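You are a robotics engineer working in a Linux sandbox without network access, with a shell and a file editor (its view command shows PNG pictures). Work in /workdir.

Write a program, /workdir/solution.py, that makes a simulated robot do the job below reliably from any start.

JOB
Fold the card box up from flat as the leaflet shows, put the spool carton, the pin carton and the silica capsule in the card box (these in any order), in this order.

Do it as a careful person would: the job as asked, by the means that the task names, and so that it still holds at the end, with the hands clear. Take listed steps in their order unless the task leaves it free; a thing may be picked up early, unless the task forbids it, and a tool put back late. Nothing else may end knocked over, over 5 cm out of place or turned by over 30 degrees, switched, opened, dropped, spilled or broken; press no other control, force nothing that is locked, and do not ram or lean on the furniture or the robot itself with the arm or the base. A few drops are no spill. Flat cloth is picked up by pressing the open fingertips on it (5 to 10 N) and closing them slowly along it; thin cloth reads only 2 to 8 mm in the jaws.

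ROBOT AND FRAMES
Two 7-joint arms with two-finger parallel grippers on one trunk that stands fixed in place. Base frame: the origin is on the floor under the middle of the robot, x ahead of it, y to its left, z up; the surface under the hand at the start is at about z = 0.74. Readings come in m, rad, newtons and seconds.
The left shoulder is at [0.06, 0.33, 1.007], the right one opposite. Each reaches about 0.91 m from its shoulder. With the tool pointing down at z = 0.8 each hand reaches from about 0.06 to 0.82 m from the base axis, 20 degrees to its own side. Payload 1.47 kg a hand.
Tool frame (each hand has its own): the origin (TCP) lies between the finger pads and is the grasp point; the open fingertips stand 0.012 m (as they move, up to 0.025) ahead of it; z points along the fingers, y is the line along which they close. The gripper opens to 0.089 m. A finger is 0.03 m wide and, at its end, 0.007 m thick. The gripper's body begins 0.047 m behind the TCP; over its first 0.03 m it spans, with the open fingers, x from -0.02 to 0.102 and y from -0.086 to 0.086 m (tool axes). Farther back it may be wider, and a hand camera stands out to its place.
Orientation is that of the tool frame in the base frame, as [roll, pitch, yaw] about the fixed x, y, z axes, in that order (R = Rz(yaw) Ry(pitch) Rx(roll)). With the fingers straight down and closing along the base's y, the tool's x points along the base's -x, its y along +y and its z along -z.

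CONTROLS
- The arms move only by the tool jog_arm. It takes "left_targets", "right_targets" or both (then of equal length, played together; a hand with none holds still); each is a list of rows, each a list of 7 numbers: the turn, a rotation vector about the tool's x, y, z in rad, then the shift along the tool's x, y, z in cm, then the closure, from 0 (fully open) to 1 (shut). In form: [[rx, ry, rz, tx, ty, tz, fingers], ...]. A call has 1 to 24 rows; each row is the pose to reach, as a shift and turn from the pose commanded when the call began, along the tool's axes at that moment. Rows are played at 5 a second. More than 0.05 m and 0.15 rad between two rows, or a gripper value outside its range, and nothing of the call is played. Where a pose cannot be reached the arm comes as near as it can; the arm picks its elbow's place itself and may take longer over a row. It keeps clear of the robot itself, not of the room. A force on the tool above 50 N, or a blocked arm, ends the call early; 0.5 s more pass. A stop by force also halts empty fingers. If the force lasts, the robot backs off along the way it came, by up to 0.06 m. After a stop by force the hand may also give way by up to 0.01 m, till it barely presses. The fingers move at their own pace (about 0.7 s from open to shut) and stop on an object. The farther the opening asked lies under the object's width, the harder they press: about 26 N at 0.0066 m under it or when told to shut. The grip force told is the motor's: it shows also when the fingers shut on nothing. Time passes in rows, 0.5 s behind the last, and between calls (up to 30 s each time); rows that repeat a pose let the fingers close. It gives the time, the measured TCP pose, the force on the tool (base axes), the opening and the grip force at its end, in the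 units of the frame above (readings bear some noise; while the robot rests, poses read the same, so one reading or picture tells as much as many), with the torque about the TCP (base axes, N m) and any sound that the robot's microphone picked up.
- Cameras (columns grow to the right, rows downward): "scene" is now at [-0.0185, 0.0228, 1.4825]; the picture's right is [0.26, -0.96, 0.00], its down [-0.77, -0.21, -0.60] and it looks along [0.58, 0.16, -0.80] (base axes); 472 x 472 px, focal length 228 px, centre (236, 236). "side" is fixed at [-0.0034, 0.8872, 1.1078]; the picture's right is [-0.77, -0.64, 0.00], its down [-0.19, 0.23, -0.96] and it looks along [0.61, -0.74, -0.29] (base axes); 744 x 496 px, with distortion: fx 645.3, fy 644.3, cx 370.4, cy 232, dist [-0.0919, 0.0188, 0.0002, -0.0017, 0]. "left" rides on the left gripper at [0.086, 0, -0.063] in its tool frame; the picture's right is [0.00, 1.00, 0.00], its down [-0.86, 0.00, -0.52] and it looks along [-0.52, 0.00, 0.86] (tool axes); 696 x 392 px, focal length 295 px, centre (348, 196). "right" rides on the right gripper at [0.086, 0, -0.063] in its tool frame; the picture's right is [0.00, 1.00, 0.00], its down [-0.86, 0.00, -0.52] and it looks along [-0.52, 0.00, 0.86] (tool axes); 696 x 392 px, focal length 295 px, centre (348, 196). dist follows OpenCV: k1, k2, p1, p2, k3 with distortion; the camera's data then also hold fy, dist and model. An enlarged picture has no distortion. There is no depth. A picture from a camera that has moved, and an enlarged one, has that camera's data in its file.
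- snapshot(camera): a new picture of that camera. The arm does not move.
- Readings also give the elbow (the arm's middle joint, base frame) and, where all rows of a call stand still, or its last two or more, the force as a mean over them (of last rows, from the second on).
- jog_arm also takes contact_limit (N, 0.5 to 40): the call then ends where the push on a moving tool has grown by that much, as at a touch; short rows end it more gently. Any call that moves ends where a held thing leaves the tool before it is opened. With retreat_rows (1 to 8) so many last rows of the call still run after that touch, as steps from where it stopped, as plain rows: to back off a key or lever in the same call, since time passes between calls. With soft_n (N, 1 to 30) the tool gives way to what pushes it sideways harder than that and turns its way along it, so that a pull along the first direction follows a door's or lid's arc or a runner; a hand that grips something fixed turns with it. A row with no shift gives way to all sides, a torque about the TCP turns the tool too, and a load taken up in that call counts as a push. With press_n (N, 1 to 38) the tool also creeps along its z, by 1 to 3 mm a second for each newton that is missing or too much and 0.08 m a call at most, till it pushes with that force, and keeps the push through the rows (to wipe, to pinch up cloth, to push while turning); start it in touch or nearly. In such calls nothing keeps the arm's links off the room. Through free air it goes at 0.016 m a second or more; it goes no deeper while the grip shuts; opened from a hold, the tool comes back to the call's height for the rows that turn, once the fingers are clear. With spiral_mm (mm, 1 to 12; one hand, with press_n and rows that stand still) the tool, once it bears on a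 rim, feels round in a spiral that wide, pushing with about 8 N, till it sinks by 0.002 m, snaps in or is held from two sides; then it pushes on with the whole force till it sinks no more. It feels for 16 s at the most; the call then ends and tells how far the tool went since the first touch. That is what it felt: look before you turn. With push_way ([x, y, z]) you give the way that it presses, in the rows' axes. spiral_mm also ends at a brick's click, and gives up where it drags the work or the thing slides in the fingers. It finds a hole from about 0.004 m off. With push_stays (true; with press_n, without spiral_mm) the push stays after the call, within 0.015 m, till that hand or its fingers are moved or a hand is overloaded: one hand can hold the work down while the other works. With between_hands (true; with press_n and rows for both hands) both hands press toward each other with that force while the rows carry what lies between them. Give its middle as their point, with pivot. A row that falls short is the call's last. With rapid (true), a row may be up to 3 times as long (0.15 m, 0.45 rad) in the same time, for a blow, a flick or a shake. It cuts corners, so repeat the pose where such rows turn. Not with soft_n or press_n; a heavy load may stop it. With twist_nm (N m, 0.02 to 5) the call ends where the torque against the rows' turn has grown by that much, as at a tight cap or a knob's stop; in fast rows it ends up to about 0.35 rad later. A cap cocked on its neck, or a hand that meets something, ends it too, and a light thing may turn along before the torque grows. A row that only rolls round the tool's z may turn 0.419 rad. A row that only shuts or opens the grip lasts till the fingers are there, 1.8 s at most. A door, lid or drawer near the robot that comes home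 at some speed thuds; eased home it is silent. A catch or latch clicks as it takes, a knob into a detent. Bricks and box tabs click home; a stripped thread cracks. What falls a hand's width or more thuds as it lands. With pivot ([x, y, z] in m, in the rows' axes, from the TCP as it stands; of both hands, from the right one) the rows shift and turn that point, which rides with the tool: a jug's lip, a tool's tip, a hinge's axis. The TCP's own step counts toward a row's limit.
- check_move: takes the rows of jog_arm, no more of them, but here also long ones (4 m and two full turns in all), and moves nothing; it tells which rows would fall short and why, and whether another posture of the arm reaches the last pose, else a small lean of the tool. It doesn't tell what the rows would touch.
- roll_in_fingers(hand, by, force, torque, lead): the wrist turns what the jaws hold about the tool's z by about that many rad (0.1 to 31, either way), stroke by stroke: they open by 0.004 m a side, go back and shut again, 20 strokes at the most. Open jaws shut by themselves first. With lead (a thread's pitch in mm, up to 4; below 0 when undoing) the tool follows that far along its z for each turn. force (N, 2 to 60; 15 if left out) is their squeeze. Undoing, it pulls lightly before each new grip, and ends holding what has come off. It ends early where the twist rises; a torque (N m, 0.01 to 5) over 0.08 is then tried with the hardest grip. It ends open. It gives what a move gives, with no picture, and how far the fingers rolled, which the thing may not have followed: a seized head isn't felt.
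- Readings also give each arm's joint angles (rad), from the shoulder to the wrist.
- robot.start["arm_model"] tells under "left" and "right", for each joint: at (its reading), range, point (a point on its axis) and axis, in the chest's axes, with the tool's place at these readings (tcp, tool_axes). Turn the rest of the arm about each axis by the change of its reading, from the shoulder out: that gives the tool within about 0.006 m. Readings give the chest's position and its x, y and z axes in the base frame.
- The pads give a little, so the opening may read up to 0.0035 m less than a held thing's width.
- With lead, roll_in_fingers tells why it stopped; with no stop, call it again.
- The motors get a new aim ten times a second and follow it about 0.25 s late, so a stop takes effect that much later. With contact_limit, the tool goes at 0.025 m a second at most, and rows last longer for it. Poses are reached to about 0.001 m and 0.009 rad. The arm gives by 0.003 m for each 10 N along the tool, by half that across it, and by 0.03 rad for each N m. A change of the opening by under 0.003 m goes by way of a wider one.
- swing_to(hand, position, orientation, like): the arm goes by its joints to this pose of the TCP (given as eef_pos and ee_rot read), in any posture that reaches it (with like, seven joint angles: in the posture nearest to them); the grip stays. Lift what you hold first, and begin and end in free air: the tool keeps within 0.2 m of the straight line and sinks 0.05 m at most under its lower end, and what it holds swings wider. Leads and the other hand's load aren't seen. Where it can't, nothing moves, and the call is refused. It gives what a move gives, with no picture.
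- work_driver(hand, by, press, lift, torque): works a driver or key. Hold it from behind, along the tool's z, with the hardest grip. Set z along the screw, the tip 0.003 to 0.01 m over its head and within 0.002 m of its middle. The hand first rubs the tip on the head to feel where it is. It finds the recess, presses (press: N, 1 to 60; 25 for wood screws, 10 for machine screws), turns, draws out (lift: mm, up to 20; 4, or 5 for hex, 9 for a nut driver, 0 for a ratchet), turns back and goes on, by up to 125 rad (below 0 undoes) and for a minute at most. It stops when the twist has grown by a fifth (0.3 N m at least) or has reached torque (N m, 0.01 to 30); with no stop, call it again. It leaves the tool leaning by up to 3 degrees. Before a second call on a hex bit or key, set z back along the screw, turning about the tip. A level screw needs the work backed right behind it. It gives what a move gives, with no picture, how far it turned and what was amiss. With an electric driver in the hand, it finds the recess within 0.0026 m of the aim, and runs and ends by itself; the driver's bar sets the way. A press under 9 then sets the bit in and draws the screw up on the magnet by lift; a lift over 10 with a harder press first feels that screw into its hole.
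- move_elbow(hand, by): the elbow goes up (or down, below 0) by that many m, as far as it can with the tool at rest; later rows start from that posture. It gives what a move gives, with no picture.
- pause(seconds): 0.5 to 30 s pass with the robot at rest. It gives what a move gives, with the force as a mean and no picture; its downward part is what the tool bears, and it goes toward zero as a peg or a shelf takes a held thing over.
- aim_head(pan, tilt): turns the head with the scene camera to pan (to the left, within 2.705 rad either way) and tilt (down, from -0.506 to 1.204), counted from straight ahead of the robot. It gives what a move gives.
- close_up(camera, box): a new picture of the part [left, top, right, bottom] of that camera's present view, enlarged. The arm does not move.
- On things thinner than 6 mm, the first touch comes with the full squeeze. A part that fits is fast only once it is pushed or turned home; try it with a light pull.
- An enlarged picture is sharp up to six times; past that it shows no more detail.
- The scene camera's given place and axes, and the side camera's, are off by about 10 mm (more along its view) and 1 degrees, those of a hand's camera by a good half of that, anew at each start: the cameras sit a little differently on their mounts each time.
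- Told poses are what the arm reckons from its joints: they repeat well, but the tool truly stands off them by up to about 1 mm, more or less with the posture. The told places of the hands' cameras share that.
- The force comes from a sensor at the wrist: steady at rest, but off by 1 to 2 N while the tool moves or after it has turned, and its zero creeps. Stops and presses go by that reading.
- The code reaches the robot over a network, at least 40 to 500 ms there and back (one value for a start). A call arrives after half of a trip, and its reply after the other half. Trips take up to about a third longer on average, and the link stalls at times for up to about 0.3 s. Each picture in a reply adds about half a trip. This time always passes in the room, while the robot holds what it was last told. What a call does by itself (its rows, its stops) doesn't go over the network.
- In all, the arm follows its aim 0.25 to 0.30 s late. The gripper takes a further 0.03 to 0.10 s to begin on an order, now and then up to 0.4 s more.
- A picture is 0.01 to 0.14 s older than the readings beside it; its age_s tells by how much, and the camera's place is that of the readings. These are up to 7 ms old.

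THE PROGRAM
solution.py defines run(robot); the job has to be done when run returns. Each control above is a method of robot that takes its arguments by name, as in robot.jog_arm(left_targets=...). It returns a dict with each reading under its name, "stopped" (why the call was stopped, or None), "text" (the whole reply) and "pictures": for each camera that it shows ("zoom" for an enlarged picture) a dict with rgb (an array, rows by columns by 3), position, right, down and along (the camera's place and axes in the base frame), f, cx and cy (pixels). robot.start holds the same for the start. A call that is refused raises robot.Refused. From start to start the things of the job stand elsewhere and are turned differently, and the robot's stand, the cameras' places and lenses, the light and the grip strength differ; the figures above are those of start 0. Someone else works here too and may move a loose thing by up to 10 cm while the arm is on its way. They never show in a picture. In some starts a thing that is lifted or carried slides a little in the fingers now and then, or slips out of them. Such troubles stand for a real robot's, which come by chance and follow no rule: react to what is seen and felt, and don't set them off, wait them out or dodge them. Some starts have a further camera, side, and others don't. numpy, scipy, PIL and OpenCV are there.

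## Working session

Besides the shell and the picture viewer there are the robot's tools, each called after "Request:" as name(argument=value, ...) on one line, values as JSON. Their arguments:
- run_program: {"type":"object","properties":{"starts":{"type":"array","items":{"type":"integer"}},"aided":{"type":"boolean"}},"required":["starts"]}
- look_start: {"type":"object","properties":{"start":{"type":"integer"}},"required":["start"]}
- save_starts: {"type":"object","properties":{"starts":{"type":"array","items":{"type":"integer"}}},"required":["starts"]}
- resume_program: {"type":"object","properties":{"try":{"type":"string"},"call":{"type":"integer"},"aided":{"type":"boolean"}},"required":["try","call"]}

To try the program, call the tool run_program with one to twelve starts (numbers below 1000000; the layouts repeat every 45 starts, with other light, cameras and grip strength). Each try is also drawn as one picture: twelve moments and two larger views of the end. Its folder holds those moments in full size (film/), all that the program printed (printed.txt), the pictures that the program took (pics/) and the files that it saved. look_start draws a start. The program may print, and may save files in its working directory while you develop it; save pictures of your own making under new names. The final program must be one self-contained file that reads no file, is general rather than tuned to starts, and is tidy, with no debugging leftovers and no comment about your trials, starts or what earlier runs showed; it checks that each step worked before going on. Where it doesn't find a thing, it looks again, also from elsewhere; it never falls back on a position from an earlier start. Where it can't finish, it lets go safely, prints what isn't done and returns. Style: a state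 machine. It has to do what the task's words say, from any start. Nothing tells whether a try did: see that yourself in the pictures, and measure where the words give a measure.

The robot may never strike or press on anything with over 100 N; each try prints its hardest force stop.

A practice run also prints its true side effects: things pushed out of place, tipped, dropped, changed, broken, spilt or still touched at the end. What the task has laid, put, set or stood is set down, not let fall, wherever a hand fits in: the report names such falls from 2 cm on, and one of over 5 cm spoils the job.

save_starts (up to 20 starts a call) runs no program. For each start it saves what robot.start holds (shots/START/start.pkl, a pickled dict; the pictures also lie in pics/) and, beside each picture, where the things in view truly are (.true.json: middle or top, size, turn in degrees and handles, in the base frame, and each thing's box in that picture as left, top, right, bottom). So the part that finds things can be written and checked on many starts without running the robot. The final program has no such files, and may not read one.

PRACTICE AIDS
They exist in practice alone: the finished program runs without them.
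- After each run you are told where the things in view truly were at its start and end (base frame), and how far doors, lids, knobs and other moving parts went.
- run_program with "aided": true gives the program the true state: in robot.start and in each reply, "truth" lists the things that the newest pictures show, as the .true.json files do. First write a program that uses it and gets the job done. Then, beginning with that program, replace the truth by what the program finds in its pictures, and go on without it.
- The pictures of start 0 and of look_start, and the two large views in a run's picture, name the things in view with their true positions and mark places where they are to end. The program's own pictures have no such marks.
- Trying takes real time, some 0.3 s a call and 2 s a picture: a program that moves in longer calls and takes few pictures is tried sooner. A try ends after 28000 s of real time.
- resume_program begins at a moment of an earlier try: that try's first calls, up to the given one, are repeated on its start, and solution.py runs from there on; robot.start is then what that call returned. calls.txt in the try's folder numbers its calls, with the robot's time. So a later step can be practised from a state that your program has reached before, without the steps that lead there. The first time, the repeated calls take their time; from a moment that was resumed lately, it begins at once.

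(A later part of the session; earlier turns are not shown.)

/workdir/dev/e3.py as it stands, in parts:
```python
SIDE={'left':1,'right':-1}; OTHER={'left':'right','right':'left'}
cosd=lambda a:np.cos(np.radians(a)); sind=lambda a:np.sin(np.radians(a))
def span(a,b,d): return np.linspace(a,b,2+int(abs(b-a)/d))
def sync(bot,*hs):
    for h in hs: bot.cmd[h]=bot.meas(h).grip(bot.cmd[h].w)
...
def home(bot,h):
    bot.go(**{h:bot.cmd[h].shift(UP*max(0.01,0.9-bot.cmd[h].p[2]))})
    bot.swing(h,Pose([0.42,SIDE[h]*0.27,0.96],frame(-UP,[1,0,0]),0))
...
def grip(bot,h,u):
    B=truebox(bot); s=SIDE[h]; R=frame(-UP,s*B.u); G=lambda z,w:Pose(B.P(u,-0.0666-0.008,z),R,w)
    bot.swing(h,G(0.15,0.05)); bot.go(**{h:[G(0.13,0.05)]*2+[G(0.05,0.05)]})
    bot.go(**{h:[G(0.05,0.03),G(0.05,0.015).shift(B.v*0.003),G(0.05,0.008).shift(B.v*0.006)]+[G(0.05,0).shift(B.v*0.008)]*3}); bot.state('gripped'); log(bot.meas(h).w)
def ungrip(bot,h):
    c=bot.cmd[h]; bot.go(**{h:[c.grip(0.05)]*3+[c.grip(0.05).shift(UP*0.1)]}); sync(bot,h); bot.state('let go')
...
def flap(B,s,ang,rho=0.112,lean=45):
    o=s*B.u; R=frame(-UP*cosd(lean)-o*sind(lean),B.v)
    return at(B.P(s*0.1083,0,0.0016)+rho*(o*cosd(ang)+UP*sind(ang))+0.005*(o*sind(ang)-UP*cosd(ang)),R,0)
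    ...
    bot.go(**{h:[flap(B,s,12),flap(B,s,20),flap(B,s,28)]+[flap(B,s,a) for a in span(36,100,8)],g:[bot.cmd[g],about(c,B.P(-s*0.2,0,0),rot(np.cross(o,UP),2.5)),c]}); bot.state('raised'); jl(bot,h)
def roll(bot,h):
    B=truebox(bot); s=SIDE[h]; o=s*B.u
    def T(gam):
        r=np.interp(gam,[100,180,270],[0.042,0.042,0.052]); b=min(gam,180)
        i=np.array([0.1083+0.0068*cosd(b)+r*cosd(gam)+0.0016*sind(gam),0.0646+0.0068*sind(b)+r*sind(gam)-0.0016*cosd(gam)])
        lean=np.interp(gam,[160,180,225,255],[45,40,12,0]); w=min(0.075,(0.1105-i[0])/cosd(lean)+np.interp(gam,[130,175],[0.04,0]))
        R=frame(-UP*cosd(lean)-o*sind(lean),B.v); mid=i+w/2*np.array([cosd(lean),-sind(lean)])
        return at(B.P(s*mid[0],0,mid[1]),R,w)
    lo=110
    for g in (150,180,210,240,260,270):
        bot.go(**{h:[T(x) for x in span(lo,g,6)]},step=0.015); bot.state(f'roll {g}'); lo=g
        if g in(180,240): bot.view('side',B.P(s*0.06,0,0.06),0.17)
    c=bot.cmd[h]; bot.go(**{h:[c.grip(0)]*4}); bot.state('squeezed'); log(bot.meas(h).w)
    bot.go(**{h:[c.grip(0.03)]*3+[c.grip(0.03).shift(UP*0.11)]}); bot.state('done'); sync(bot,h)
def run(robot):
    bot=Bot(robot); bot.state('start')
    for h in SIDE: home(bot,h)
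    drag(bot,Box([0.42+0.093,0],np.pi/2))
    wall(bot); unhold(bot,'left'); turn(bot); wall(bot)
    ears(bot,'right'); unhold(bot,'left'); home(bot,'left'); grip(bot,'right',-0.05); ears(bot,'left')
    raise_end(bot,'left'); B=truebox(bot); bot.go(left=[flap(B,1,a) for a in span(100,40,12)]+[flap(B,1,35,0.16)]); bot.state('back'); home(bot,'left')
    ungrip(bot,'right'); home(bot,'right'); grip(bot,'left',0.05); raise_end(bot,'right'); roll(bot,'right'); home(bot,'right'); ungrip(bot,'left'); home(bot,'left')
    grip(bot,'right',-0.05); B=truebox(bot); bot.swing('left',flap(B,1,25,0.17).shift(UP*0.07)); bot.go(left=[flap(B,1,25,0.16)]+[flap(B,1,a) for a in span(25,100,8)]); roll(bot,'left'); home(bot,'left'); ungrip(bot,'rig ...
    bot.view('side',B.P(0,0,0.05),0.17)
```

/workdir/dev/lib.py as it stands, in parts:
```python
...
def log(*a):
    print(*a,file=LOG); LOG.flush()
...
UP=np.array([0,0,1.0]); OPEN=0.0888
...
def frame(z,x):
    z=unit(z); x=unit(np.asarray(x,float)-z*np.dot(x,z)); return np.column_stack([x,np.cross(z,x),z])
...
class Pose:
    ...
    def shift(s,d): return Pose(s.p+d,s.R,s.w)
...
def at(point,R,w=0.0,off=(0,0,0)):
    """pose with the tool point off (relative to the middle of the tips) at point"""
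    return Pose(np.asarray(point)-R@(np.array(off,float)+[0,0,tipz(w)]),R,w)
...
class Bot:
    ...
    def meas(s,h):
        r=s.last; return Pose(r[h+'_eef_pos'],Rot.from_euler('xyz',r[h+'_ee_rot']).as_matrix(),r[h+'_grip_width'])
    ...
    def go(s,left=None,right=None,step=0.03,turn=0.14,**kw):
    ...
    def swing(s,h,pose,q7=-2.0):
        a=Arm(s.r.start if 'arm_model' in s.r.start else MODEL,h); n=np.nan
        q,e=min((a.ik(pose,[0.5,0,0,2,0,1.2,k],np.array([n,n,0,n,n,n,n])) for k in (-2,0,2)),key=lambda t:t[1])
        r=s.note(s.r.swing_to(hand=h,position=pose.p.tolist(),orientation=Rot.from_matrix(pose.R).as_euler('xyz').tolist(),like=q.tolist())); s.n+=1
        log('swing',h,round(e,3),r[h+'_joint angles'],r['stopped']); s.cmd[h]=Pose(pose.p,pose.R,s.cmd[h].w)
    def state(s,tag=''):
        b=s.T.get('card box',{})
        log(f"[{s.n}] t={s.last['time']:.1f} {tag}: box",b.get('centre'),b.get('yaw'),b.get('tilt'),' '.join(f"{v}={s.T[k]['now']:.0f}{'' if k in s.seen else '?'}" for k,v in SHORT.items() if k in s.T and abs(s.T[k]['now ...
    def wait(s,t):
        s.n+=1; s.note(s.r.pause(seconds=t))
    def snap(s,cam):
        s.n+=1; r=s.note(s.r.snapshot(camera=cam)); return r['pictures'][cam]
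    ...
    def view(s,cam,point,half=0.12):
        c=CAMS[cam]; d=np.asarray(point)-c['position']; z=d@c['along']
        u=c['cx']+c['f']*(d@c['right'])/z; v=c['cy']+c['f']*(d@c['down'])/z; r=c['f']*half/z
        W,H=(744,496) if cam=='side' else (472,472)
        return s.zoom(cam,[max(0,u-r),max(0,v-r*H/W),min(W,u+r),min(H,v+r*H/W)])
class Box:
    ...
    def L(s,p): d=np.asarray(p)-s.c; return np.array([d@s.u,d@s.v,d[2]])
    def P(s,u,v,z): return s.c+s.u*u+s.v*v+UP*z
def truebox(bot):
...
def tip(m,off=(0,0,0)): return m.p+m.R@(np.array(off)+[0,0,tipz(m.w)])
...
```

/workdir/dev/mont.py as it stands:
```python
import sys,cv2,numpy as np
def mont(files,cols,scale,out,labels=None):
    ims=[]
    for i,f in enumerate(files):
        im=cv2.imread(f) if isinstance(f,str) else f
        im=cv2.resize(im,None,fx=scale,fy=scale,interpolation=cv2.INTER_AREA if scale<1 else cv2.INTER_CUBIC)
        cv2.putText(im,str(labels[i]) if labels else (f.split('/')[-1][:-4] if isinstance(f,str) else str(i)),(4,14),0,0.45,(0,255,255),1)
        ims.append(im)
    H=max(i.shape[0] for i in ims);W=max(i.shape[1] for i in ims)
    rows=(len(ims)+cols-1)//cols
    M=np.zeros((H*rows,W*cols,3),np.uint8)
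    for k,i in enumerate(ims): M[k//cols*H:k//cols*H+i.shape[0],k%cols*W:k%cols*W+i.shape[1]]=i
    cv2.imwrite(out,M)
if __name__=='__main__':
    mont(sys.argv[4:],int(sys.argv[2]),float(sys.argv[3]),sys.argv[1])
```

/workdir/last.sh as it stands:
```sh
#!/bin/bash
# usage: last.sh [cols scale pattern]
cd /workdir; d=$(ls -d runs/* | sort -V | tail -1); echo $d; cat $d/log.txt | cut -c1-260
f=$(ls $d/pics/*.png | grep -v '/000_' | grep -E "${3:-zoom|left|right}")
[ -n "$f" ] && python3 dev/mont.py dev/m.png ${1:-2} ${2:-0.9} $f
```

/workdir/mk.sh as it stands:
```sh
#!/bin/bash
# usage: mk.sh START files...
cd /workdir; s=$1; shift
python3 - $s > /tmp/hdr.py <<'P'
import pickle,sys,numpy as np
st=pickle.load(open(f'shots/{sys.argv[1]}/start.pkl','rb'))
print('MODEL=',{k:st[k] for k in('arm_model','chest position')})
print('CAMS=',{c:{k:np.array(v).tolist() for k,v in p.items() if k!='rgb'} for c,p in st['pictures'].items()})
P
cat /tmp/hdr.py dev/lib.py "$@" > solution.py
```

```bash
cd /workdir; ./last.sh 3 0.8 zoom | grep -v -E '^swing|^     q'
```

```text
runs/018_start1
[0] t=0.0 start: box [0.535, -0.034, 0.741] 91.0 0  FL [0. 0. 0.] FR [0. 0. 0.]
drag [ 0.5349 -0.0337  0.74  ] [-0.0185  0.9998  0.    ]
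drag [ 0.5147 -0.0116  0.74  ] [0.0047 1.     0.    ]
drag [ 0.5133 -0.0039  0.74  ] [0.0036 1.     0.    ]
[18] t=38.0 press L: box [0.515, -0.005, 0.741] 90.0 0  FL [-7.9  4.6 26. ] FR [-0.2  0.   0.1]
[19] t=39.4 under: box [0.515, -0.005, 0.741] 90.0 0  FL [-8.   4.8 26.5] FR [-0.2 -0.1 -0.1]
[20] t=44.4 over: box [0.52, -0.006, 0.741] 90.0 0 B=150 lb=-36 rb=-36 FL [-2.7  3.1 26.2] FR [-10.4  -5.2  19.3]
[22] t=56.1 released: box [0.52, -0.006, 0.741] 90.0 0 B=93 lb=-34 rb=-34 FL [-1.2  1.8 26.1] FR [-0.1 -0.1 -0.3]
[28] t=68.2 gripped: box [0.517, -0.005, 0.742] 90.0 0 B=90 lb=-34 rb=-34 FL [ 0.7 -0.2  0.4] FR [ 2.6  3.5 -0.2]
0.0029
[30] t=75.6 turned: box [0.517, -0.005, 0.741] -90.0 0 B=90 lb=-34 rf=0 rb=-34 FL [ 1.4 -0.3  0.6] FR [ 2.2  3.2 -0.2]
[31] t=78.2 let go: box [0.517, -0.005, 0.741] -90.0 0 B=90 lb=-34 rf=0 rb=-34 FL [0.8 0.1 0.2] FR [ 2.4  3.4 -0.3]
[35] t=90.4 press L: box [0.517, -0.005, 0.742] -90.0 0 B=84 lb=-34 rf=0 rb=-34 FL [ 1.8  3.1 21.8] FR [-0.1  0.2  0.1]
[36] t=91.8 under: box [0.517, -0.005, 0.741] -90.0 0 B=83 lb=-34 rf=0 rb=-34 FL [ 0.1  4.3 26.1] FR [ 0.   0.  -0.1]
[37] t=96.8 over: box [0.518, -0.005, 0.741] -90.0 0 F=153 B=83 lf=-48 lb=-34 rf=-48 rb=-34 FL [ 2.6  3.7 25.8] FR [-14.3  -6.1  16. ]
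[39] t=108.7 released: box [0.519, -0.005, 0.741] -90.0 0 F=94 B=83 lf=-40 lb=-34 rf=-40 rb=-34 FL [ 2.5  3.2 25.8] FR [-0.2  0.  -0.3]
[43] t=124.3 ear -1: box [0.518, -0.006, 0.741] -90.0 0 F=86 B=83 lf=-40 lb=-34 rf=156 rb=-34 FL [ 3.2  3.1 26.1] FR [ 3.2  2.8 -0.4]
[44] t=127.9   released: box [0.518, -0.006, 0.741] -90.0 0 F=86 B=83 lf=-40 lb=-34 rf=91 rb=-34 FL [ 3.   2.7 26. ] FR [ 2.4  3.5 -0.5]
[47] t=140.8 ear 1: box [0.518, -0.006, 0.741] -90.0 0 F=86 B=82 lf=-40 lb=-34 rf=91 rb=150 FL [ 2.1  2.4 26.3] FR [ 1.8  3.3 -0.2]
[48] t=143.6   released: box [0.518, -0.006, 0.741] -90.0 0 F=86 B=82 lf=-40 lb=-34 rf=91 rb=88 FL [ 2.8  1.9 26.3] FR [ 2.8  3.8 -0.1]
[54] t=157.0 gripped: box [0.517, -0.006, 0.742] -90.0 0 F=90 B=89 lf=-40 lb=-34 rf=91 rb=88 FL [1.3 0.3 0.5] FR [ 1.8  2.5 -0.2]
0.0029
[58] t=171.9 ear -1: box [0.517, -0.006, 0.742] -89.0 0 F=90 B=88 lf=156 lb=-34 rf=91 rb=88 FL [1.8 0.7 0.3] FR [ 1.7  1.9 -0.2]
[59] t=174.7   released: box [0.517, -0.006, 0.742] -90.0 0 F=90 B=88 lf=91 lb=-34 rf=91 rb=88 FL [0.8 0.1 0.7] FR [ 1.6  2.2 -0.3]
[62] t=187.4 ear 1: box [0.517, -0.006, 0.742] -90.0 0 F=90 B=87 lf=91 lb=151 rf=91 rb=88 FL [0.8 0.4 1.1] FR [ 2.7  1.9 -0.1]
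[63] t=190.3   released: box [0.517, -0.006, 0.742] -90.0 0 F=90 B=86 lf=91 lb=88 rf=91 rb=88 FL [1.3 0.1 0.9] FR [ 1.8  2.6 -0.1]
[65] t=194.2 tilted: box [0.517, -0.006, 0.757] -90.0 5 F=88 B=86 lf=91 lb=88? rf=91 rb=88 RO=2 RT=1 RI=1 FL [1.2 0.2 0.7] FR [1.9 2.8 0. ]
[68] t=199.2 raised: box [0.518, -0.007, 0.742] -90.0 1 F=91 B=86 lf=91 lb=90 rf=91 rb=88 LO=90 LT=11 LI=9 RO=1 RT=1 RI=1? FL [1.7 2.2 0.6] FR [ 1.3  0.7 -0.3]
[69] t=201.8 back: box [0.518, -0.006, 0.742] -90.0 0 F=90 B=86 lf=91 lb=88 rf=91 rb=88 LO=43 LT=1 LI=1 RO=1 RT=1 RI=1? FL [ 1.7 -0.3  1. ] FR [ 1.5  2.3 -0.2]
[72] t=207.5 let go: box [0.518, -0.006, 0.741] -90.0 0 F=90 B=86 lf=91 lb=88 rf=91 rb=88 LO=43? LT=1 LI=1 RO=0 RT=1 RI=1 FL [1.6 0.2 0.6] FR [ 1.9  2.3 -0.1]
[77] t=219.1 gripped: box [0.518, -0.006, 0.742] -90.0 0 F=90 B=86 lf=91 lb=88 rf=91 rb=88 LO=43 LT=1 LI=1 RT=1 RI=1? FL [1.4 0.2 0.3] FR [ 2.1  3.7 -0.2]
0.0029
[79] t=223.0 tilted: box [0.517, -0.006, 0.755] -90.0 6 F=86 B=86 lf=91 lb=88 rf=91 rb=88? LO=43 LT=1 LI=1 RT=1 RI=1 FL [1.  0.  0.2] FR [ 2.1  3.9 -0.5]
[82] t=228.0 raised: box [0.518, -0.005, 0.743] -89.0 1 F=91 B=86 lf=91 lb=88 rf=91 rb=90 LO=43 LT=1 LI=1? RO=90 RT=11 RI=9 FL [0.8 2.2 0.5] FR [ 2.6  1.9 -0.8]
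[83] t=230.8 roll 150: box [0.518, -0.006, 0.742] -89.0 0 F=90 B=86 lf=91 lb=88 rf=91 rb=90 LO=43 LT=1 LI=1? RO=90 RT=47 RI=14 FL [0.9 1.8 1. ] FR [1.7 2.1 0.6]
[84] t=233.6 roll 180: box [0.518, -0.006, 0.742] -90.0 0 F=90 B=86 lf=91 lb=88 rf=91 rb=90 LO=43 LT=1 LI=1? RO=90 RT=78 RI=12 FL [1.5 0.6 0.3] FR [1.6 2.6 1.6]
[86] t=236.6 roll 210: box [0.518, -0.006, 0.742] -90.0 0 F=90 B=86 lf=91 lb=88 rf=90 rb=90 LO=43 LT=1 LI=1? RO=90 RT=100 RI=16 FL [1.4 0.7 0.2] FR [1.7 3.5 2.7]
[87] t=239.4 roll 240: box [0.517, -0.008, 0.742] -90.0 0 F=90 B=86 lf=91 lb=88 rf=90 rb=90 LO=42 LT=1 LI=1? RO=90 RT=99 RI=48 FL [ 0.9 -1.6  0.2] FR [2.7 5.  0.9]
[89] t=242.1 roll 260: box [0.518, -0.007, 0.741] -90.0 0 F=90 B=86 lf=91 lb=88 rf=90 rb=90 LO=42 LT=1 LI=1? RO=90 RT=99 RI=62 FL [ 1.4 -0.5 -0.3] FR [1.7 5.6 8.3]
[90] t=243.5 roll 270: box [0.518, -0.007, 0.741] -90.0 0 F=90 B=86 lf=91 lb=88 rf=90 rb=90 LO=42 LT=1 LI=1? RO=89 RT=97 RI=65 FL [ 1.9 -2.3 -1. ] FR [-0.4  9.2 10.9]
[91] t=245.1 squeezed: box [0.518, -0.007, 0.741] -90.0 0 F=90 B=86 lf=91 lb=88 rf=90 rb=90 LO=42 LT=1 LI=1? RO=89 RT=96 RI=66 FL [ 1.8 -2.5 -1. ] FR [-0.6  9.2 11.3]
0.0241
[92] t=247.9 done: box [0.518, -0.007, 0.742] -90.0 0 F=90 B=86 lf=91 lb=88 rf=89 rb=88 LO=42 LT=1 LI=1? RO=52 RT=58 RI=37 FL [1.1 0.  0.5] FR [ 2.1  3.7 -0.7]
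[95] t=253.9 let go: box [0.518, -0.006, 0.741] -90.0 0 F=90 B=86 lf=91 lb=88 rf=89 rb=88 LO=42 LT=1 LI=1 RO=52? RT=58 RI=37 FL [0.8 0.1 0.2] FR [ 2.3  3.8 -0.2]
[100] t=266.4 gripped: box [0.516, -0.006, 0.742] -89.0 0 F=90 B=86 lf=91 lb=88 rf=89 rb=88 LO=42 LT=1? LI=1 RO=51 RT=57 RI=36 FL [1.3 0.3 0.8] FR [ 1.5  2.7 -0.5]
0.0029
[103] t=274.9 roll 150: box [0.516, -0.006, 0.742] -89.0 0 F=90 B=86? lf=91 lb=90 rf=89 rb=88 LO=90 LT=46 LI=14 RO=51 RT=57 RI=36 FL [2.  1.4 2.7] FR [ 1.2  1.7 -0.5]
[104] t=277.1 roll 180: box [0.516, -0.006, 0.742] -89.0 0 F=90 B=86? lf=91 lb=90 rf=89 rb=88 LO=90 LT=77 LI=12 RO=51 RT=57 RI=36 FL [ 1.5 -0.4  2.6] FR [ 1.9  2.8 -0.5]
[106] t=279.7 roll 210: box [0.516, -0.006, 0.742] -89.0 0 F=90 B=86 lf=91 lb=90 rf=89 rb=88? LO=90 LT=99 LI=15 RO=51 RT=57 RI=36 FL [ 2.2 -0.1  3.3] FR [ 1.7  2.6 -0.4]
[107] t=281.9 roll 240: box [0.516, -0.006, 0.742] -89.0 0 F=90 B=86 lf=90 lb=90 rf=89 rb=88? LO=90 LT=99 LI=47 RO=51 RT=57 RI=36 FL [ 1.4 -0.4  4.2] FR [ 1.6  2.2 -0.6]
[109] t=284.0 roll 260: box [0.516, -0.006, 0.741] -89.0 0 F=90 B=86 lf=90 lb=90 rf=89 rb=88? LO=90 LT=98 LI=62 RO=51 RT=57 RI=36 FL [ 1.1 -1.7  7.9] FR [ 0.9  2.6 -0.4]
[110] t=285.4 roll 270: box [0.516, -0.005, 0.741] -89.0 0 F=90 B=86? lf=90 lb=90 rf=89 rb=88 LO=89 LT=94 LI=69 RO=51 RT=57 RI=36 FL [ 0.3 -5.2 10.4] FR [ 1.8  5.2 -0.6]
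[111] t=287.0 squeezed: box [0.516, -0.005, 0.741] -89.0 0 F=90 B=86? lf=90 lb=90 rf=89 rb=88 LO=89 LT=91 LI=72 RO=51 RT=57 RI=36 FL [ 0.  -4.3 10.7] FR [ 1.5  5.2 -0.5]
0.0227
[112] t=289.8 done: box [0.516, -0.006, 0.742] -89.0 0 F=90 B=86? lf=89 lb=88 rf=89 rb=88 LO=52 LT=57 LI=39 RO=51 RT=57 RI=36 FL [1.6 0.4 0.5] FR [ 1.6  2.3 -0.7]
[115] t=295.8 let go: box [0.516, -0.006, 0.741] -89.0 0 F=90 B=86 lf=89 lb=88 rf=89 rb=88 LO=51 LT=57? LI=39 RO=51 RT=57 RI=36 FL [1.3 0.  0.5] FR [ 1.8  2.4 -0.9]
```

```bash
cd /workdir; python3 - <<'P'
s=open('dev/e3.py').read()
a=s.index("def roll(bot,h):"); b=s.index("def run(robot):")
s=s[:a]+'''def roll(bot,h):
    B=truebox(bot); s=SIDE[h]; o=s*B.u
    def T(gam):
        r=np.interp(gam,[100,180,240],[0.042,0.042,0.052]); b=min(gam,180)
        i=np.array([0.1083+0.0068*cosd(b)+r*cosd(gam)+0.0016*sind(gam),0.0646+0.0068*sind(b)+r*sind(gam)-0.0016*cosd(gam)])
        if gam>240: i[1]=0.0204+(gam-240)/30*0.001
        lean=np.interp(gam,[160,180,225,250],[45,40,12,0]); w=min(0.075,(0.1105-i[0])/cosd(lean)+np.interp(gam,[130,175],[0.04,0]))
        R=frame(-UP*cosd(lean)-o*sind(lean),B.v); mid=i+w/2*np.array([cosd(lean),-sind(lean)])
        return at(B.P(s*mid[0],0,mid[1]),R,w)
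    lo=110
    for g in (240,255,270):
        bot.go(**{h:[T(x) for x in span(lo,g,6)]},step=0.015); bot.state(f'roll {g}'); lo=g
    c=bot.cmd[h]; bot.go(**{h:[c.grip(0)]*4}); bot.state('squeezed'); log(bot.meas(h).w)
    bot.go(**{h:[c.grip(0.03)]*3+[c.grip(0.03).shift(UP*0.11)]}); bot.state('done'); sync(bot,h)
'''+s[b:]
open('dev/e3.py','w').write(s)
open('dev/r.py','w').write('''
def run(robot):
    bot=Bot(robot); bot.state('start')
    roll(bot,'right'); home(bot,'right'); ungrip(bot,'left'); home(bot,'left')
    grip(bot,'right',-0.03); B=truebox(bot); bot.swing('left',flap(B,1,25,0.17).shift(UP*0.07)); bot.go(left=[flap(B,1,25,0.16)]+[flap(B,1,a) for a in span(25,100,8)]); roll(bot,'left'); home(bot,'left'); ungrip(bot,'right'); home(bot,'right')
    bot.view('side',B.P(0,0,0.05),0.17)
''')
P
./mk.sh 1 dev/e3.py dev/r.py
```

```text
(no output)
```

Request:
resume_program(try="018_start1", call=82, aided=true)

```text
start 1: the program ran to its end; ended at 292 s after 27 calls; force stops 0; side effects: none; picture: runs/019_start1/film.png
truly, at the start (base frame, m): card box middle [0.535, -0.034, 0.741], turned 91.0 degrees; spool carton middle [0.646, 0.347, 0.756], turned 166.0 degrees; card box inside top [0.531, -0.034, 0.743], turned 91.0 degrees; pin carton middle [0.739, -0.345, 0.756], turned -10.0 degrees; silica capsule middle [0.655, -0.298, 0.757], turned -48.0 degrees; card box left inner wall middle [0.539, -0.243, 0.741], turned to 0.0 degrees (shut 90.0, open 0.0); card box left wall top middle [0.538, -0.209, 0.741], turned to 0.0 degrees (shut 90.0, open 0.0); card box left outer wall middle [0.538, -0.174, 0.741], turned to 0.0 degrees (shut 90.0, open 0.0); card box left front ear middle [0.634, -0.167, 0.741], turned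 to 0.0 degrees (shut 90.0, open 0.0); card box right back ear middle [0.435, 0.099, 0.741], turned to 0.0 degrees (shut 90.0, open 0.0); card box right inner wall middle [0.531, 0.175, 0.741], turned to 0.0 degrees (shut 90.0, open 0.0); card box right wall top middle [0.531, 0.141, 0.741], turned to 0.0 degrees (shut 90.0, open 0.0); card box left back ear middle [0.441, -0.17, 0.741], turned to 0.0 degrees (shut 90.0, open 0.0); card box right outer wall middle [0.532, 0.106, 0.741], turned to 0.0 degrees (shut 90.0, open 0.0); card box back wall middle [0.437, -0.036, 0.741], turned to -0.0 degrees (shut 90.0, open 0.0); card box right front ear middle [0.629, 0.103, 0.741], turned to 0.0 degrees (shut 90.0, open 0.0)
truly, at the end (base frame, m): card box middle [0.516, -0.006, 0.741], turned -90.0 degrees; spool carton middle [0.646, 0.347, 0.756], turned 166.0 degrees; card box inside top [0.52, -0.006, 0.743], turned -90.0 degrees; pin carton middle [0.739, -0.345, 0.756], turned -10.0 degrees; silica capsule middle [0.655, -0.298, 0.757], turned -48.0 degrees; card box right wall top middle [0.517, -0.111, 0.805], turned to 80.3 degrees (shut 90.0, open 0.0); card box left wall top middle [0.515, 0.099, 0.805], turned to 79.7 degrees (shut 90.0, open 0.0); card box right front ear middle [0.48, -0.112, 0.772], turned to 89.6 degrees (shut 90.0, open 0.0); card box left front ear middle [0.478, 0.099, 0.772], turned to 89.6 degrees (shut 90.0, open 0.0); card box right outer wall middle [0.517, -0.115, 0.773], turned to 89.6 degrees (shut 90.0, open 0.0); card box right inner wall middle [0.517, -0.108, 0.775], turned to 98.9 degrees (shut 90.0, open 0.0); card box left outer wall middle [0.515, 0.102, 0.773], turned to 89.6 degrees (shut 90.0, open 0.0); card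 box left inner wall middle [0.515, 0.095, 0.775], turned to 99.6 degrees (shut 90.0, open 0.0); card box right back ear middle [0.555, -0.111, 0.774], turned to 89.6 degrees (shut 90.0, open 0.0); card box left back ear middle [0.553, 0.099, 0.774], turned to 89.6 degrees (shut 90.0, open 0.0); card box front wall middle [0.449, -0.007, 0.773], turned to 90.4 degrees (shut 90.0, open 0.0)
truly, parts that move: card box left inner wall turns from 90 (shut) to 0 (open) degrees: 0 at the start, 0 to 109.7 on the way, 99.6 at the end; card box left wall top turns from 90 (shut) to 0 (open) degrees: 0 at the start, 0 to 98.7 on the way, 79.7 at the end; card box left outer wall turns from 90 (shut) to 0 (open) degrees: 0 at the start, 0 to 90.4 on the way, 89.6 at the end; card box left front ear turns from 90 (shut) to 0 (open) degrees: 0 at the start, -71 to 155.7 on the way, 89.6 at the end; card box right back ear turns from 90 (shut) to 0 (open) degrees: 0 at the start, -62.8 to 150.5 on the way, 89.6 at the end; card box right inner wall turns from 90 (shut) to 0 (open) degrees: 0 at the start, 0 to 109.7 on the way, 98.9 at the end; card box right wall top turns from 90 (shut) to 0 (open) degrees: 0 at the start, 0 to 98.6 on the way, 80.3 at the end; card box left back ear turns from 90 (shut) to 0 (open) degrees: 0 at the start, -62.8 to 150.9 on the way, 89.6 at the end
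```

```bash
cd /workdir; ./last.sh 3 0.8 zoom | grep -v -E '^swing|^     q'
```

```text
runs/019_start1
[0] t=228.0 start: box [0.518, -0.005, 0.743] -89.0 1 F=91 B=86 lf=91 lb=88 rf=91 rb=90 LO=43 LT=1 RO=90 RT=11 RI=9 FL [0.8 2.2 0.5] FR [ 2.6  1.9 -0.8]
[2] t=235.9 roll 240: box [0.518, -0.006, 0.742] -90.0 0 F=90 B=86 lf=91 lb=88 rf=90 rb=90 LO=42 LT=1 RO=90 RT=99 RI=51 FL [1.2 0.4 0.1] FR [2.9 3.4 1.7]
[3] t=238.9 roll 255: box [0.518, -0.007, 0.743] -90.0 1 F=90 B=86 lf=91 lb=88 rf=90 rb=90 LO=42 LT=1 RO=89 RT=98 RI=64 FL [1.1 0.  1.9] FR [ 2.1  3.6 -0.8]
[4] t=240.5 roll 270: box [0.518, -0.008, 0.744] -90.0 1 F=90 B=86 lf=91 lb=88 rf=90 rb=90 LO=42 LT=1 RO=89 RT=77 RI=93 FL [ 2.3 -2.8  1. ] FR [ 1.4  6.2 -0.1]
[5] t=242.2 squeezed: box [0.518, -0.006, 0.743] -90.0 1 F=91 B=86 lf=91 lb=88 rf=90 rb=90 LO=42 LT=1 RO=90 RT=70 RI=110 FL [1.5 0.6 1.8] FR [ 1.9  3.  -0.2]
0.0092
[6] t=244.6 done: box [0.517, -0.006, 0.742] -90.0 0 F=90 B=86 lf=91 lb=88 rf=90 rb=90 LO=42 LT=1 RO=90 RT=79 RI=100 FL [1.3 0.2 0. ] FR [ 1.9  3.4 -0.3]
[9] t=250.0 let go: box [0.517, -0.007, 0.741] -90.0 0 F=90 B=86 lf=91 lb=88 rf=90 rb=90? LO=42 LT=1 LI=1 RO=90 RT=80 RI=99 FL [ 1.5 -0.1  0.9] FR [ 2.3  3.6 -0.6]
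[14] t=261.6 gripped: box [0.516, -0.007, 0.742] -90.0 0 F=90 B=86 lf=91 lb=88 rf=90 rb=90 LO=42 LT=1 LI=1? RO=90 RT=80 RI=99 FL [1.4 0.1 0.7] FR [ 1.4  2.5 -0.3]
0.0029
   ! ['heard: click, click']
   ! ['stopped in row 24 (left hand): the held thing left the tool; the commanded pose is now the measured one']
[17] t=273.7 roll 240: box [0.516, -0.006, 0.742] -90.0 0 F=90 B=86 lf=90 lb=90 rf=90 rb=90? LO=90 LT=99 LI=43 RO=90 RT=80 RI=99 FL [1.3 1.4 1.3] FR [ 1.4  1.9 -0.5]
[18] t=275.3 roll 255: box [0.516, -0.006, 0.742] -90.0 0 F=90 B=86 lf=90 lb=90 rf=90 rb=90? LO=90 LT=98 LI=62 RO=90 RT=80 RI=99 FL [ 2.6  2.3 -1. ] FR [0.7 0.6 0.5]
[19] t=276.9 roll 270: box [0.516, -0.005, 0.742] -90.0 0 F=90 B=86 lf=90 lb=90 rf=90 rb=90? LO=89 LT=79 LI=90 RO=90 RT=80 RI=99 FL [ 2.  -0.4  0.5] FR [0.9 2.9 0.2]
[20] t=278.4 squeezed: box [0.516, -0.008, 0.742] -90.0 0 F=90 B=86 lf=90 lb=90 rf=90 rb=90? LO=90 LT=70 LI=110 RO=90 RT=80 RI=99 FL [ 2.6  2.8 -0.4] FR [ 0.9 -0.1  0.6]
0.0092
[21] t=280.8 done: box [0.516, -0.006, 0.742] -90.0 0 F=90 B=86? lf=90 lb=90 rf=90 rb=90 LO=90 LT=79 LI=100 RO=90 RT=80 RI=99 FL [1.3 0.3 0.4] FR [ 1.6  2.4 -0.5]
[24] t=287.0 let go: box [0.516, -0.006, 0.741] -90.0 0 F=90 B=86 lf=90 lb=90? rf=90 rb=90 LO=90 LT=80 LI=100 RO=90 RT=80 RI=99 FL [1.5 0.3 0.5] FR [ 1.3  2.8 -0.7]
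```

```bash
cd /workdir; cat runs/019_start1/calls.txt | tail -30 | cut -c1-200; cat > dev/r.py <<'P'
def run(robot):
    bot=Bot(robot); bot.state('start'); B=truebox(bot)
    for h,s in SIDE.items():
        R=frame(-UP,B.v); P=lambda z: at(B.P(s*0.102,0,z),R,0)
        bot.go(**{h:[P(0.12),P(0.075),P(0.075)]}); bot.state('above')
        for z in (0.067,0.065,0.063,0.061,0.059):
            bot.go(**{h:[P(z)]*3}); bot.state(f'z {z}'); log(B.L(tip(bot.meas(h))))
        bot.go(**{h:[P(0.12)]}); bot.state('off'); home(bot,h)
    bot.wait(20); bot.snap('scene'); bot.state('later')
    bot.view('side',B.P(0,0,0.05),0.17)
    bot.go(right=Pose(B.P(0.02,-0.02,0.14),frame(-UP,B.v),0.088)); bot.snap('right')
    bot.go(right=Pose(B.P(-0.04,0,0.11),frame(-UP,B.u),0.088)); bot.snap('right')
P
./mk.sh 1 dev/e3.py dev/r.py
```

```text
80 224.2 s jog_arm
81 224.5 s close_up
82 228.0 s jog_arm
83 234.9 s jog_arm
84 235.9 s jog_arm
85 238.9 s jog_arm
86 240.5 s jog_arm
87 242.2 s jog_arm
88 244.6 s jog_arm
89 245.6 s jog_arm
90 247.2 s swing_to
91 250.0 s jog_arm
92 251.0 s jog_arm
93 254.3 s swing_to
94 257.6 s swing_to
95 259.4 s jog_arm
96 261.6 s jog_arm
97 263.6 s swing_to
98 267.3 s jog_arm
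99 273.7 s jog_arm
100 275.3 s jog_arm
101 276.9 s jog_arm
102 278.4 s jog_arm
103 280.8 s jog_arm
104 281.8 s jog_arm
105 284.3 s swing_to
106 287.0 s jog_arm
107 288.1 s jog_arm
108 291.4 s swing_to
109 291.7 s close_up
```

Request:
resume_program(try="019_start1", call=109, aided=true)

```text
start 1: the program ran to its end; ended at 350 s after 25 calls; force stops 0; side effects: none; picture: runs/020_start1/film.png
truly, at the start (base frame, m): card box middle [0.535, -0.034, 0.741], turned 91.0 degrees; spool carton middle [0.646, 0.347, 0.756], turned 166.0 degrees; card box inside top [0.531, -0.034, 0.743], turned 91.0 degrees; pin carton middle [0.739, -0.345, 0.756], turned -10.0 degrees; silica capsule middle [0.655, -0.298, 0.757], turned -48.0 degrees; card box left inner wall middle [0.539, -0.243, 0.741], turned to 0.0 degrees (shut 90.0, open 0.0); card box left wall top middle [0.538, -0.209, 0.741], turned to 0.0 degrees (shut 90.0, open 0.0); card box left outer wall middle [0.538, -0.174, 0.741], turned to 0.0 degrees (shut 90.0, open 0.0); card box left front ear middle [0.634, -0.167, 0.741], turned to 0.0 degrees (shut 90.0, open 0.0); card box right back ear middle [0.435, 0.099, 0.741], turned to 0.0 degrees (shut 90.0, open 0.0); card box right inner wall middle [0.531, 0.175, 0.741], turned to 0.0 degrees (shut 90.0, open 0.0); card box right wall top middle [0.531, 0.141, 0.741], turned to 0.0 degrees (shut 90.0, open 0.0); card box left back ear middle [0.441, -0.17, 0.741], turned to 0.0 degrees (shut 90.0, open 0.0); card box right outer wall middle [0.532, 0.106, 0.741], turned to 0.0 degrees (shut 90.0, open 0.0); card box back wall middle [0.437, -0.036, 0.741], turned to -0.0 degrees (shut 90.0, open 0.0); card box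 right front ear middle [0.629, 0.103, 0.741], turned to 0.0 degrees (shut 90.0, open 0.0)
truly, at the end (base frame, m): card box middle [0.517, -0.006, 0.741], turned -90.0 degrees; spool carton middle [0.646, 0.347, 0.756], turned 166.0 degrees; card box inside top [0.521, -0.006, 0.743], turned -90.0 degrees; pin carton middle [0.739, -0.345, 0.756], turned -10.0 degrees; silica capsule middle [0.655, -0.298, 0.757], turned -48.0 degrees; card box right wall top middle [0.518, -0.111, 0.805], turned to 84.3 degrees (shut 90.0, open 0.0); card box right inner wall middle [0.518, -0.107, 0.774], turned to 95.0 degrees (shut 90.0, open 0.0); card box right outer wall middle [0.518, -0.115, 0.773], turned to 89.6 degrees (shut 90.0, open 0.0); card box right front ear middle [0.482, -0.111, 0.772], turned to 89.6 degrees (shut 90.0, open 0.0); card box front wall middle [0.451, -0.007, 0.773], turned to 90.4 degrees (shut 90.0, open 0.0); card box right back ear middle [0.557, -0.111, 0.774], turned to 89.6 degrees (shut 90.0, open 0.0); card box back wall middle [0.586, -0.006, 0.773], turned to 86.1 degrees (shut 90.0, open 0.0); card box left wall top middle [0.516, 0.099, 0.805], turned to 81.3 degrees (shut 90.0, open 0.0); card box left inner wall middle [0.516, 0.095, 0.775], turned to 98.0 degrees (shut 90.0, open 0.0); card box left outer wall middle [0.516, 0.102, 0.773], turned to 89.6 degrees (shut 90.0, open 0.0); card box left front ear middle [0.48, 0.099, 0.772], turned to 89.6 degrees (shut 90.0, open 0.0)
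truly, parts that move: card box left inner wall turns from 90 (shut) to 0 (open) degrees: 0 at the start, 0 to 109.7 on the way, 98 at the end; card box left wall top turns from 90 (shut) to 0 (open) degrees: 0 at the start, 0 to 98.7 on the way, 81.3 at the end; card box left outer wall turns from 90 (shut) to 0 (open) degrees: 0 at the start, 0 to 90.4 on the way, 89.6 at the end; card box left front ear turns from 90 (shut) to 0 (open) degrees: 0 at the start, 0 to 90.8 on the way, 89.6 at the end; card box right back ear turns from 90 (shut) to 0 (open) degrees: 0 at the start, 0 to 90.2 on the way, 89.6 at the end; card box right inner wall turns from 90 (shut) to 0 (open) degrees: 0 at the start, 0 to 109.7 on the way, 95 at the end; card box right wall top turns from 90 (shut) to 0 (open) degrees: 0 at the start, 0 to 98.6 on the way, 84.3 at the end; card box left back ear turns from 90 (shut) to 0 (open) degrees: 0 at the start, 0 to 90 on the way, 89.6 at the end
```

```bash
cd /workdir; ./last.sh 2 1 | grep -v -E '^swing|^     q'
```

```text
runs/020_start1
[0] t=291.7 start: box [0.516, -0.006, 0.741] -90.0 0 F=90 lf=90 lb=90 rf=90 rb=90 LO=90 LT=80 LI=100 RO=90 RT=80 RI=99 FL [1.6 0.1 0.4] FR [ 2.   3.6 -0.7]
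[1] t=295.6 above: box [0.516, -0.006, 0.741] -90.0 0 F=90 B=86 lf=90 lb=90 rf=90? rb=90 LO=90 LT=80 LI=100 RO=90 RT=80 RI=99 FL [1.4 0.1 0.4] FR [ 2.4  3.5 -0.8]
   ! ['heard: click, click']
[2] t=297.0 z 0.067: box [0.516, -0.006, 0.741] -90.0 0 F=90 B=86 lf=90 lb=90 rf=90 rb=90? LO=90 LT=80 LI=99 RO=90 RT=80 RI=99 FL [1.4 0.2 1. ] FR [ 2.3  3.6 -0.6]
[ 0.1026 -0.0008  0.067 ]
[3] t=298.4 z 0.065: box [0.516, -0.006, 0.741] -90.0 0 F=90 B=86 lf=90 lb=90 rf=90 rb=90? LO=90 LT=80 LI=99 RO=90 RT=80 RI=99 FL [0.8 0.5 4. ] FR [ 2.4  3.6 -0.9]
[ 0.1024 -0.0006  0.0668]
[4] t=299.8 z 0.063: box [0.516, -0.006, 0.741] -90.0 0 F=90 B=86 lf=90 lb=90 rf=90 rb=90? LO=90 LT=80 LI=99 RO=90 RT=80 RI=99 FL [-1.   0.6  7.7] FR [ 2.2  3.5 -0.6]
[ 0.1024 -0.0003  0.0667]
[5] t=301.2 z 0.061: box [0.516, -0.006, 0.741] -90.0 0 F=90 B=86 lf=90 lb=90 rf=90 rb=90? LO=90 LT=81 LI=99 RO=90 RT=80 RI=99 FL [-1.9  0.6  9.5] FR [ 2.3  3.4 -1. ]
[0.1022 0.     0.0668]
[6] t=302.6 z 0.059: box [0.517, -0.007, 0.741] -90.0 0 F=90 B=86 lf=90 lb=90 rf=90 rb=90? LO=90 LT=81 LI=98 RO=90 RT=80 RI=99 FL [-2.   0.4 12.3] FR [ 2.2  3.3 -0.7]
[0.1015 0.001  0.0665]
[7] t=303.9 off: box [0.517, -0.006, 0.741] -90.0 0 F=90 B=86 lf=90 lb=90 rf=90 rb=90? LO=90 LT=81 LI=98 RO=90 RT=80 RI=99 FL [1.4 0.4 0.6] FR [ 2.   3.2 -0.4]
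[10] t=310.1 above: box [0.517, -0.006, 0.741] -90.0 0 F=90 B=86 lf=90 lb=90? rf=90 rb=90 LO=90 LT=81 LI=98 RO=90 RT=80 RI=99 FL [1.6 0.3 0.5] FR [ 2.2  3.7 -0.7]
[11] t=311.5 z 0.067: box [0.517, -0.006, 0.741] -90.0 0 F=90 B=86 lf=90 lb=90? rf=90 rb=90 LO=90 LT=81 LI=98 RO=90 RT=81 RI=98 FL [1.4 0.  0.6] FR [2.  3.9 2.1]
[-0.1024  0.0014  0.0687]
[12] t=312.9 z 0.065: box [0.517, -0.006, 0.741] -90.0 0 F=90 B=86 lf=90 lb=90? rf=90 rb=90 LO=90 LT=81 LI=98 RO=90 RT=81 RI=98 FL [1.4 0.1 0.5] FR [0.4 2.9 6.1]
[-0.1022  0.0014  0.0685]
[13] t=314.3 z 0.063: box [0.517, -0.006, 0.741] -90.0 0 F=90 B=86 lf=90 lb=90? rf=90 rb=90 LO=90 LT=81 LI=98 RO=90 RT=81 RI=98 FL [1.5 0.1 0.4] FR [-0.9  3.7  9.2]
[-0.1015  0.0017  0.0681]
[14] t=315.7 z 0.061: box [0.517, -0.006, 0.741] -90.0 0 F=90 B=86 lf=90 lb=90? rf=90 rb=90 LO=90 LT=81 LI=98 RO=90 RT=81 RI=98 FL [1.5 0.2 0.5] FR [-1.8  3.1 11.1]
[-0.1013  0.0017  0.068 ]
[15] t=317.1 z 0.059: box [0.517, -0.006, 0.741] -90.0 0 F=90 B=86 lf=90 lb=90? rf=90 rb=90 LO=90 LT=81 LI=98 RO=90 RT=84 RI=95 FL [1.6 0.1 0.6] FR [-3.4  2.1 14.2]
[-0.1011  0.0019  0.0677]
[16] t=318.6 off: box [0.517, -0.006, 0.741] -90.0 0 F=90 B=86 lf=90? lb=90 rf=90 rb=90 LO=90 LT=81 LI=98 RO=90 RT=84 RI=95 FL [1.5 0.3 0.7] FR [ 2.3  3.7 -0.8]
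[20] t=342.0 later: box [0.517, -0.006, 0.741] -90.0 0 F=90 B=86? lf=90 lb=90 rf=90 rb=90 LO=90 LT=81 LI=98 RO=90 RT=84 RI=95 FL [1.6 0.5 0.4] FR [ 2.1  3.6 -0.9]
```

View /workdir/dev/m.png

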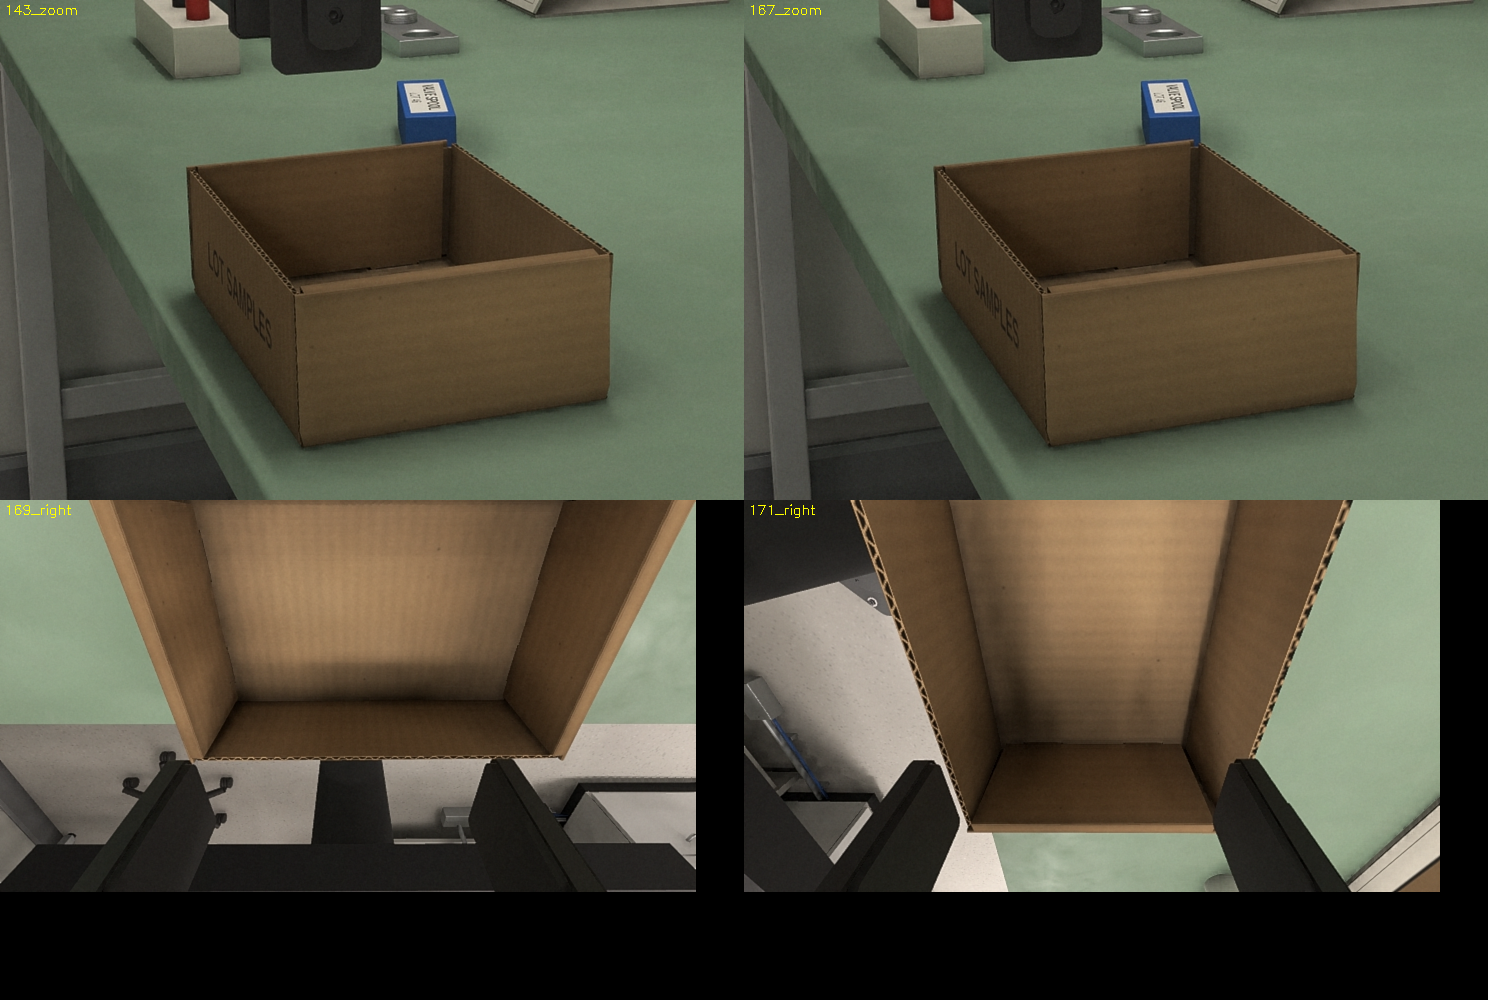

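```bash
cd /workdir
cat dev/top.py; cat dev/summ.py; python3 dev/top.py >/dev/null 2>&1; ls dev
```

```text
import pickle,cv2,numpy as np,sys
sys.path.insert(0,'/workdir/dev')
from summ import things
from mont import mont
S=250
ims=[]
for s in range(45):
    cam=pickle.load(open(f'shots/{s}/start.pkl','rb'))['pictures']['scene']
    Y,X=np.meshgrid(0.75-np.arange(int(1.45*S))/S,1.05-np.arange(int(0.9*S))/S)
    P=np.stack([X,Y,0*X+0.74],-1)-cam['position']
    z=P@cam['along']; x=cam['cx']+cam['f']*(P@cam['right'])/z; y=cam['cy']+cam['f']*(P@cam['down'])/z
    o=cv2.remap(cam['rgb'][...,::-1].copy(),x.astype('f')-.5,y.astype('f')-.5,cv2.INTER_CUBIC)
    px=lambda x,y:(int((0.75-y)*S),int((1.05-x)*S))
    cv2.rectangle(o,px(0.5-.13,.243),px(0.5+.13,-.243),(0,0,255),1)
    T=things(s)
    for n in('spool carton','pin carton','silica capsule'): cv2.circle(o,px(*T[n]['centre'][:2]),3,(255,0,255),-1)
    ims.append(o)
mont(ims,5,1,'dev/m.png')
import pickle,json,glob,numpy as np
def things(s):
    T={}
    for f in glob.glob(f'/workdir/shots/{s}/pics/*.true.json'):
        for t in json.load(open(f))['things']: T[t['name']]=t
    return T
if __name__=='__main__':
  names=set()
  for s in range(48):
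    T=things(s); names|=set(T)
    st=pickle.load(open(f'shots/{s}/start.pkl','rb'))
    b=T['card box']
    g=lambda n:(T[n]['centre'],T[n]['size'],T[n]['yaw']) if n in T else None
    try: h=np.linalg.norm(np.subtract(T['card box left outer wall']['pivot'],T['card box left wall top']['pivot']))
    except: h=0
    print(s,'side' in st['pictures'],b['centre'],b['size'],b['yaw'],round(h,3),'|',*[ (n[:6],t['centre'],t.get('size'),t.get('yaw')) for n,t in sorted(T.items()) if not n.startswith('card box')])
  print(names)
e1.py
e2.py
e3.py
k.py
lib.py
m.png
m2.png
mont.py
r.py
rect.py
summ.py
top.py
```

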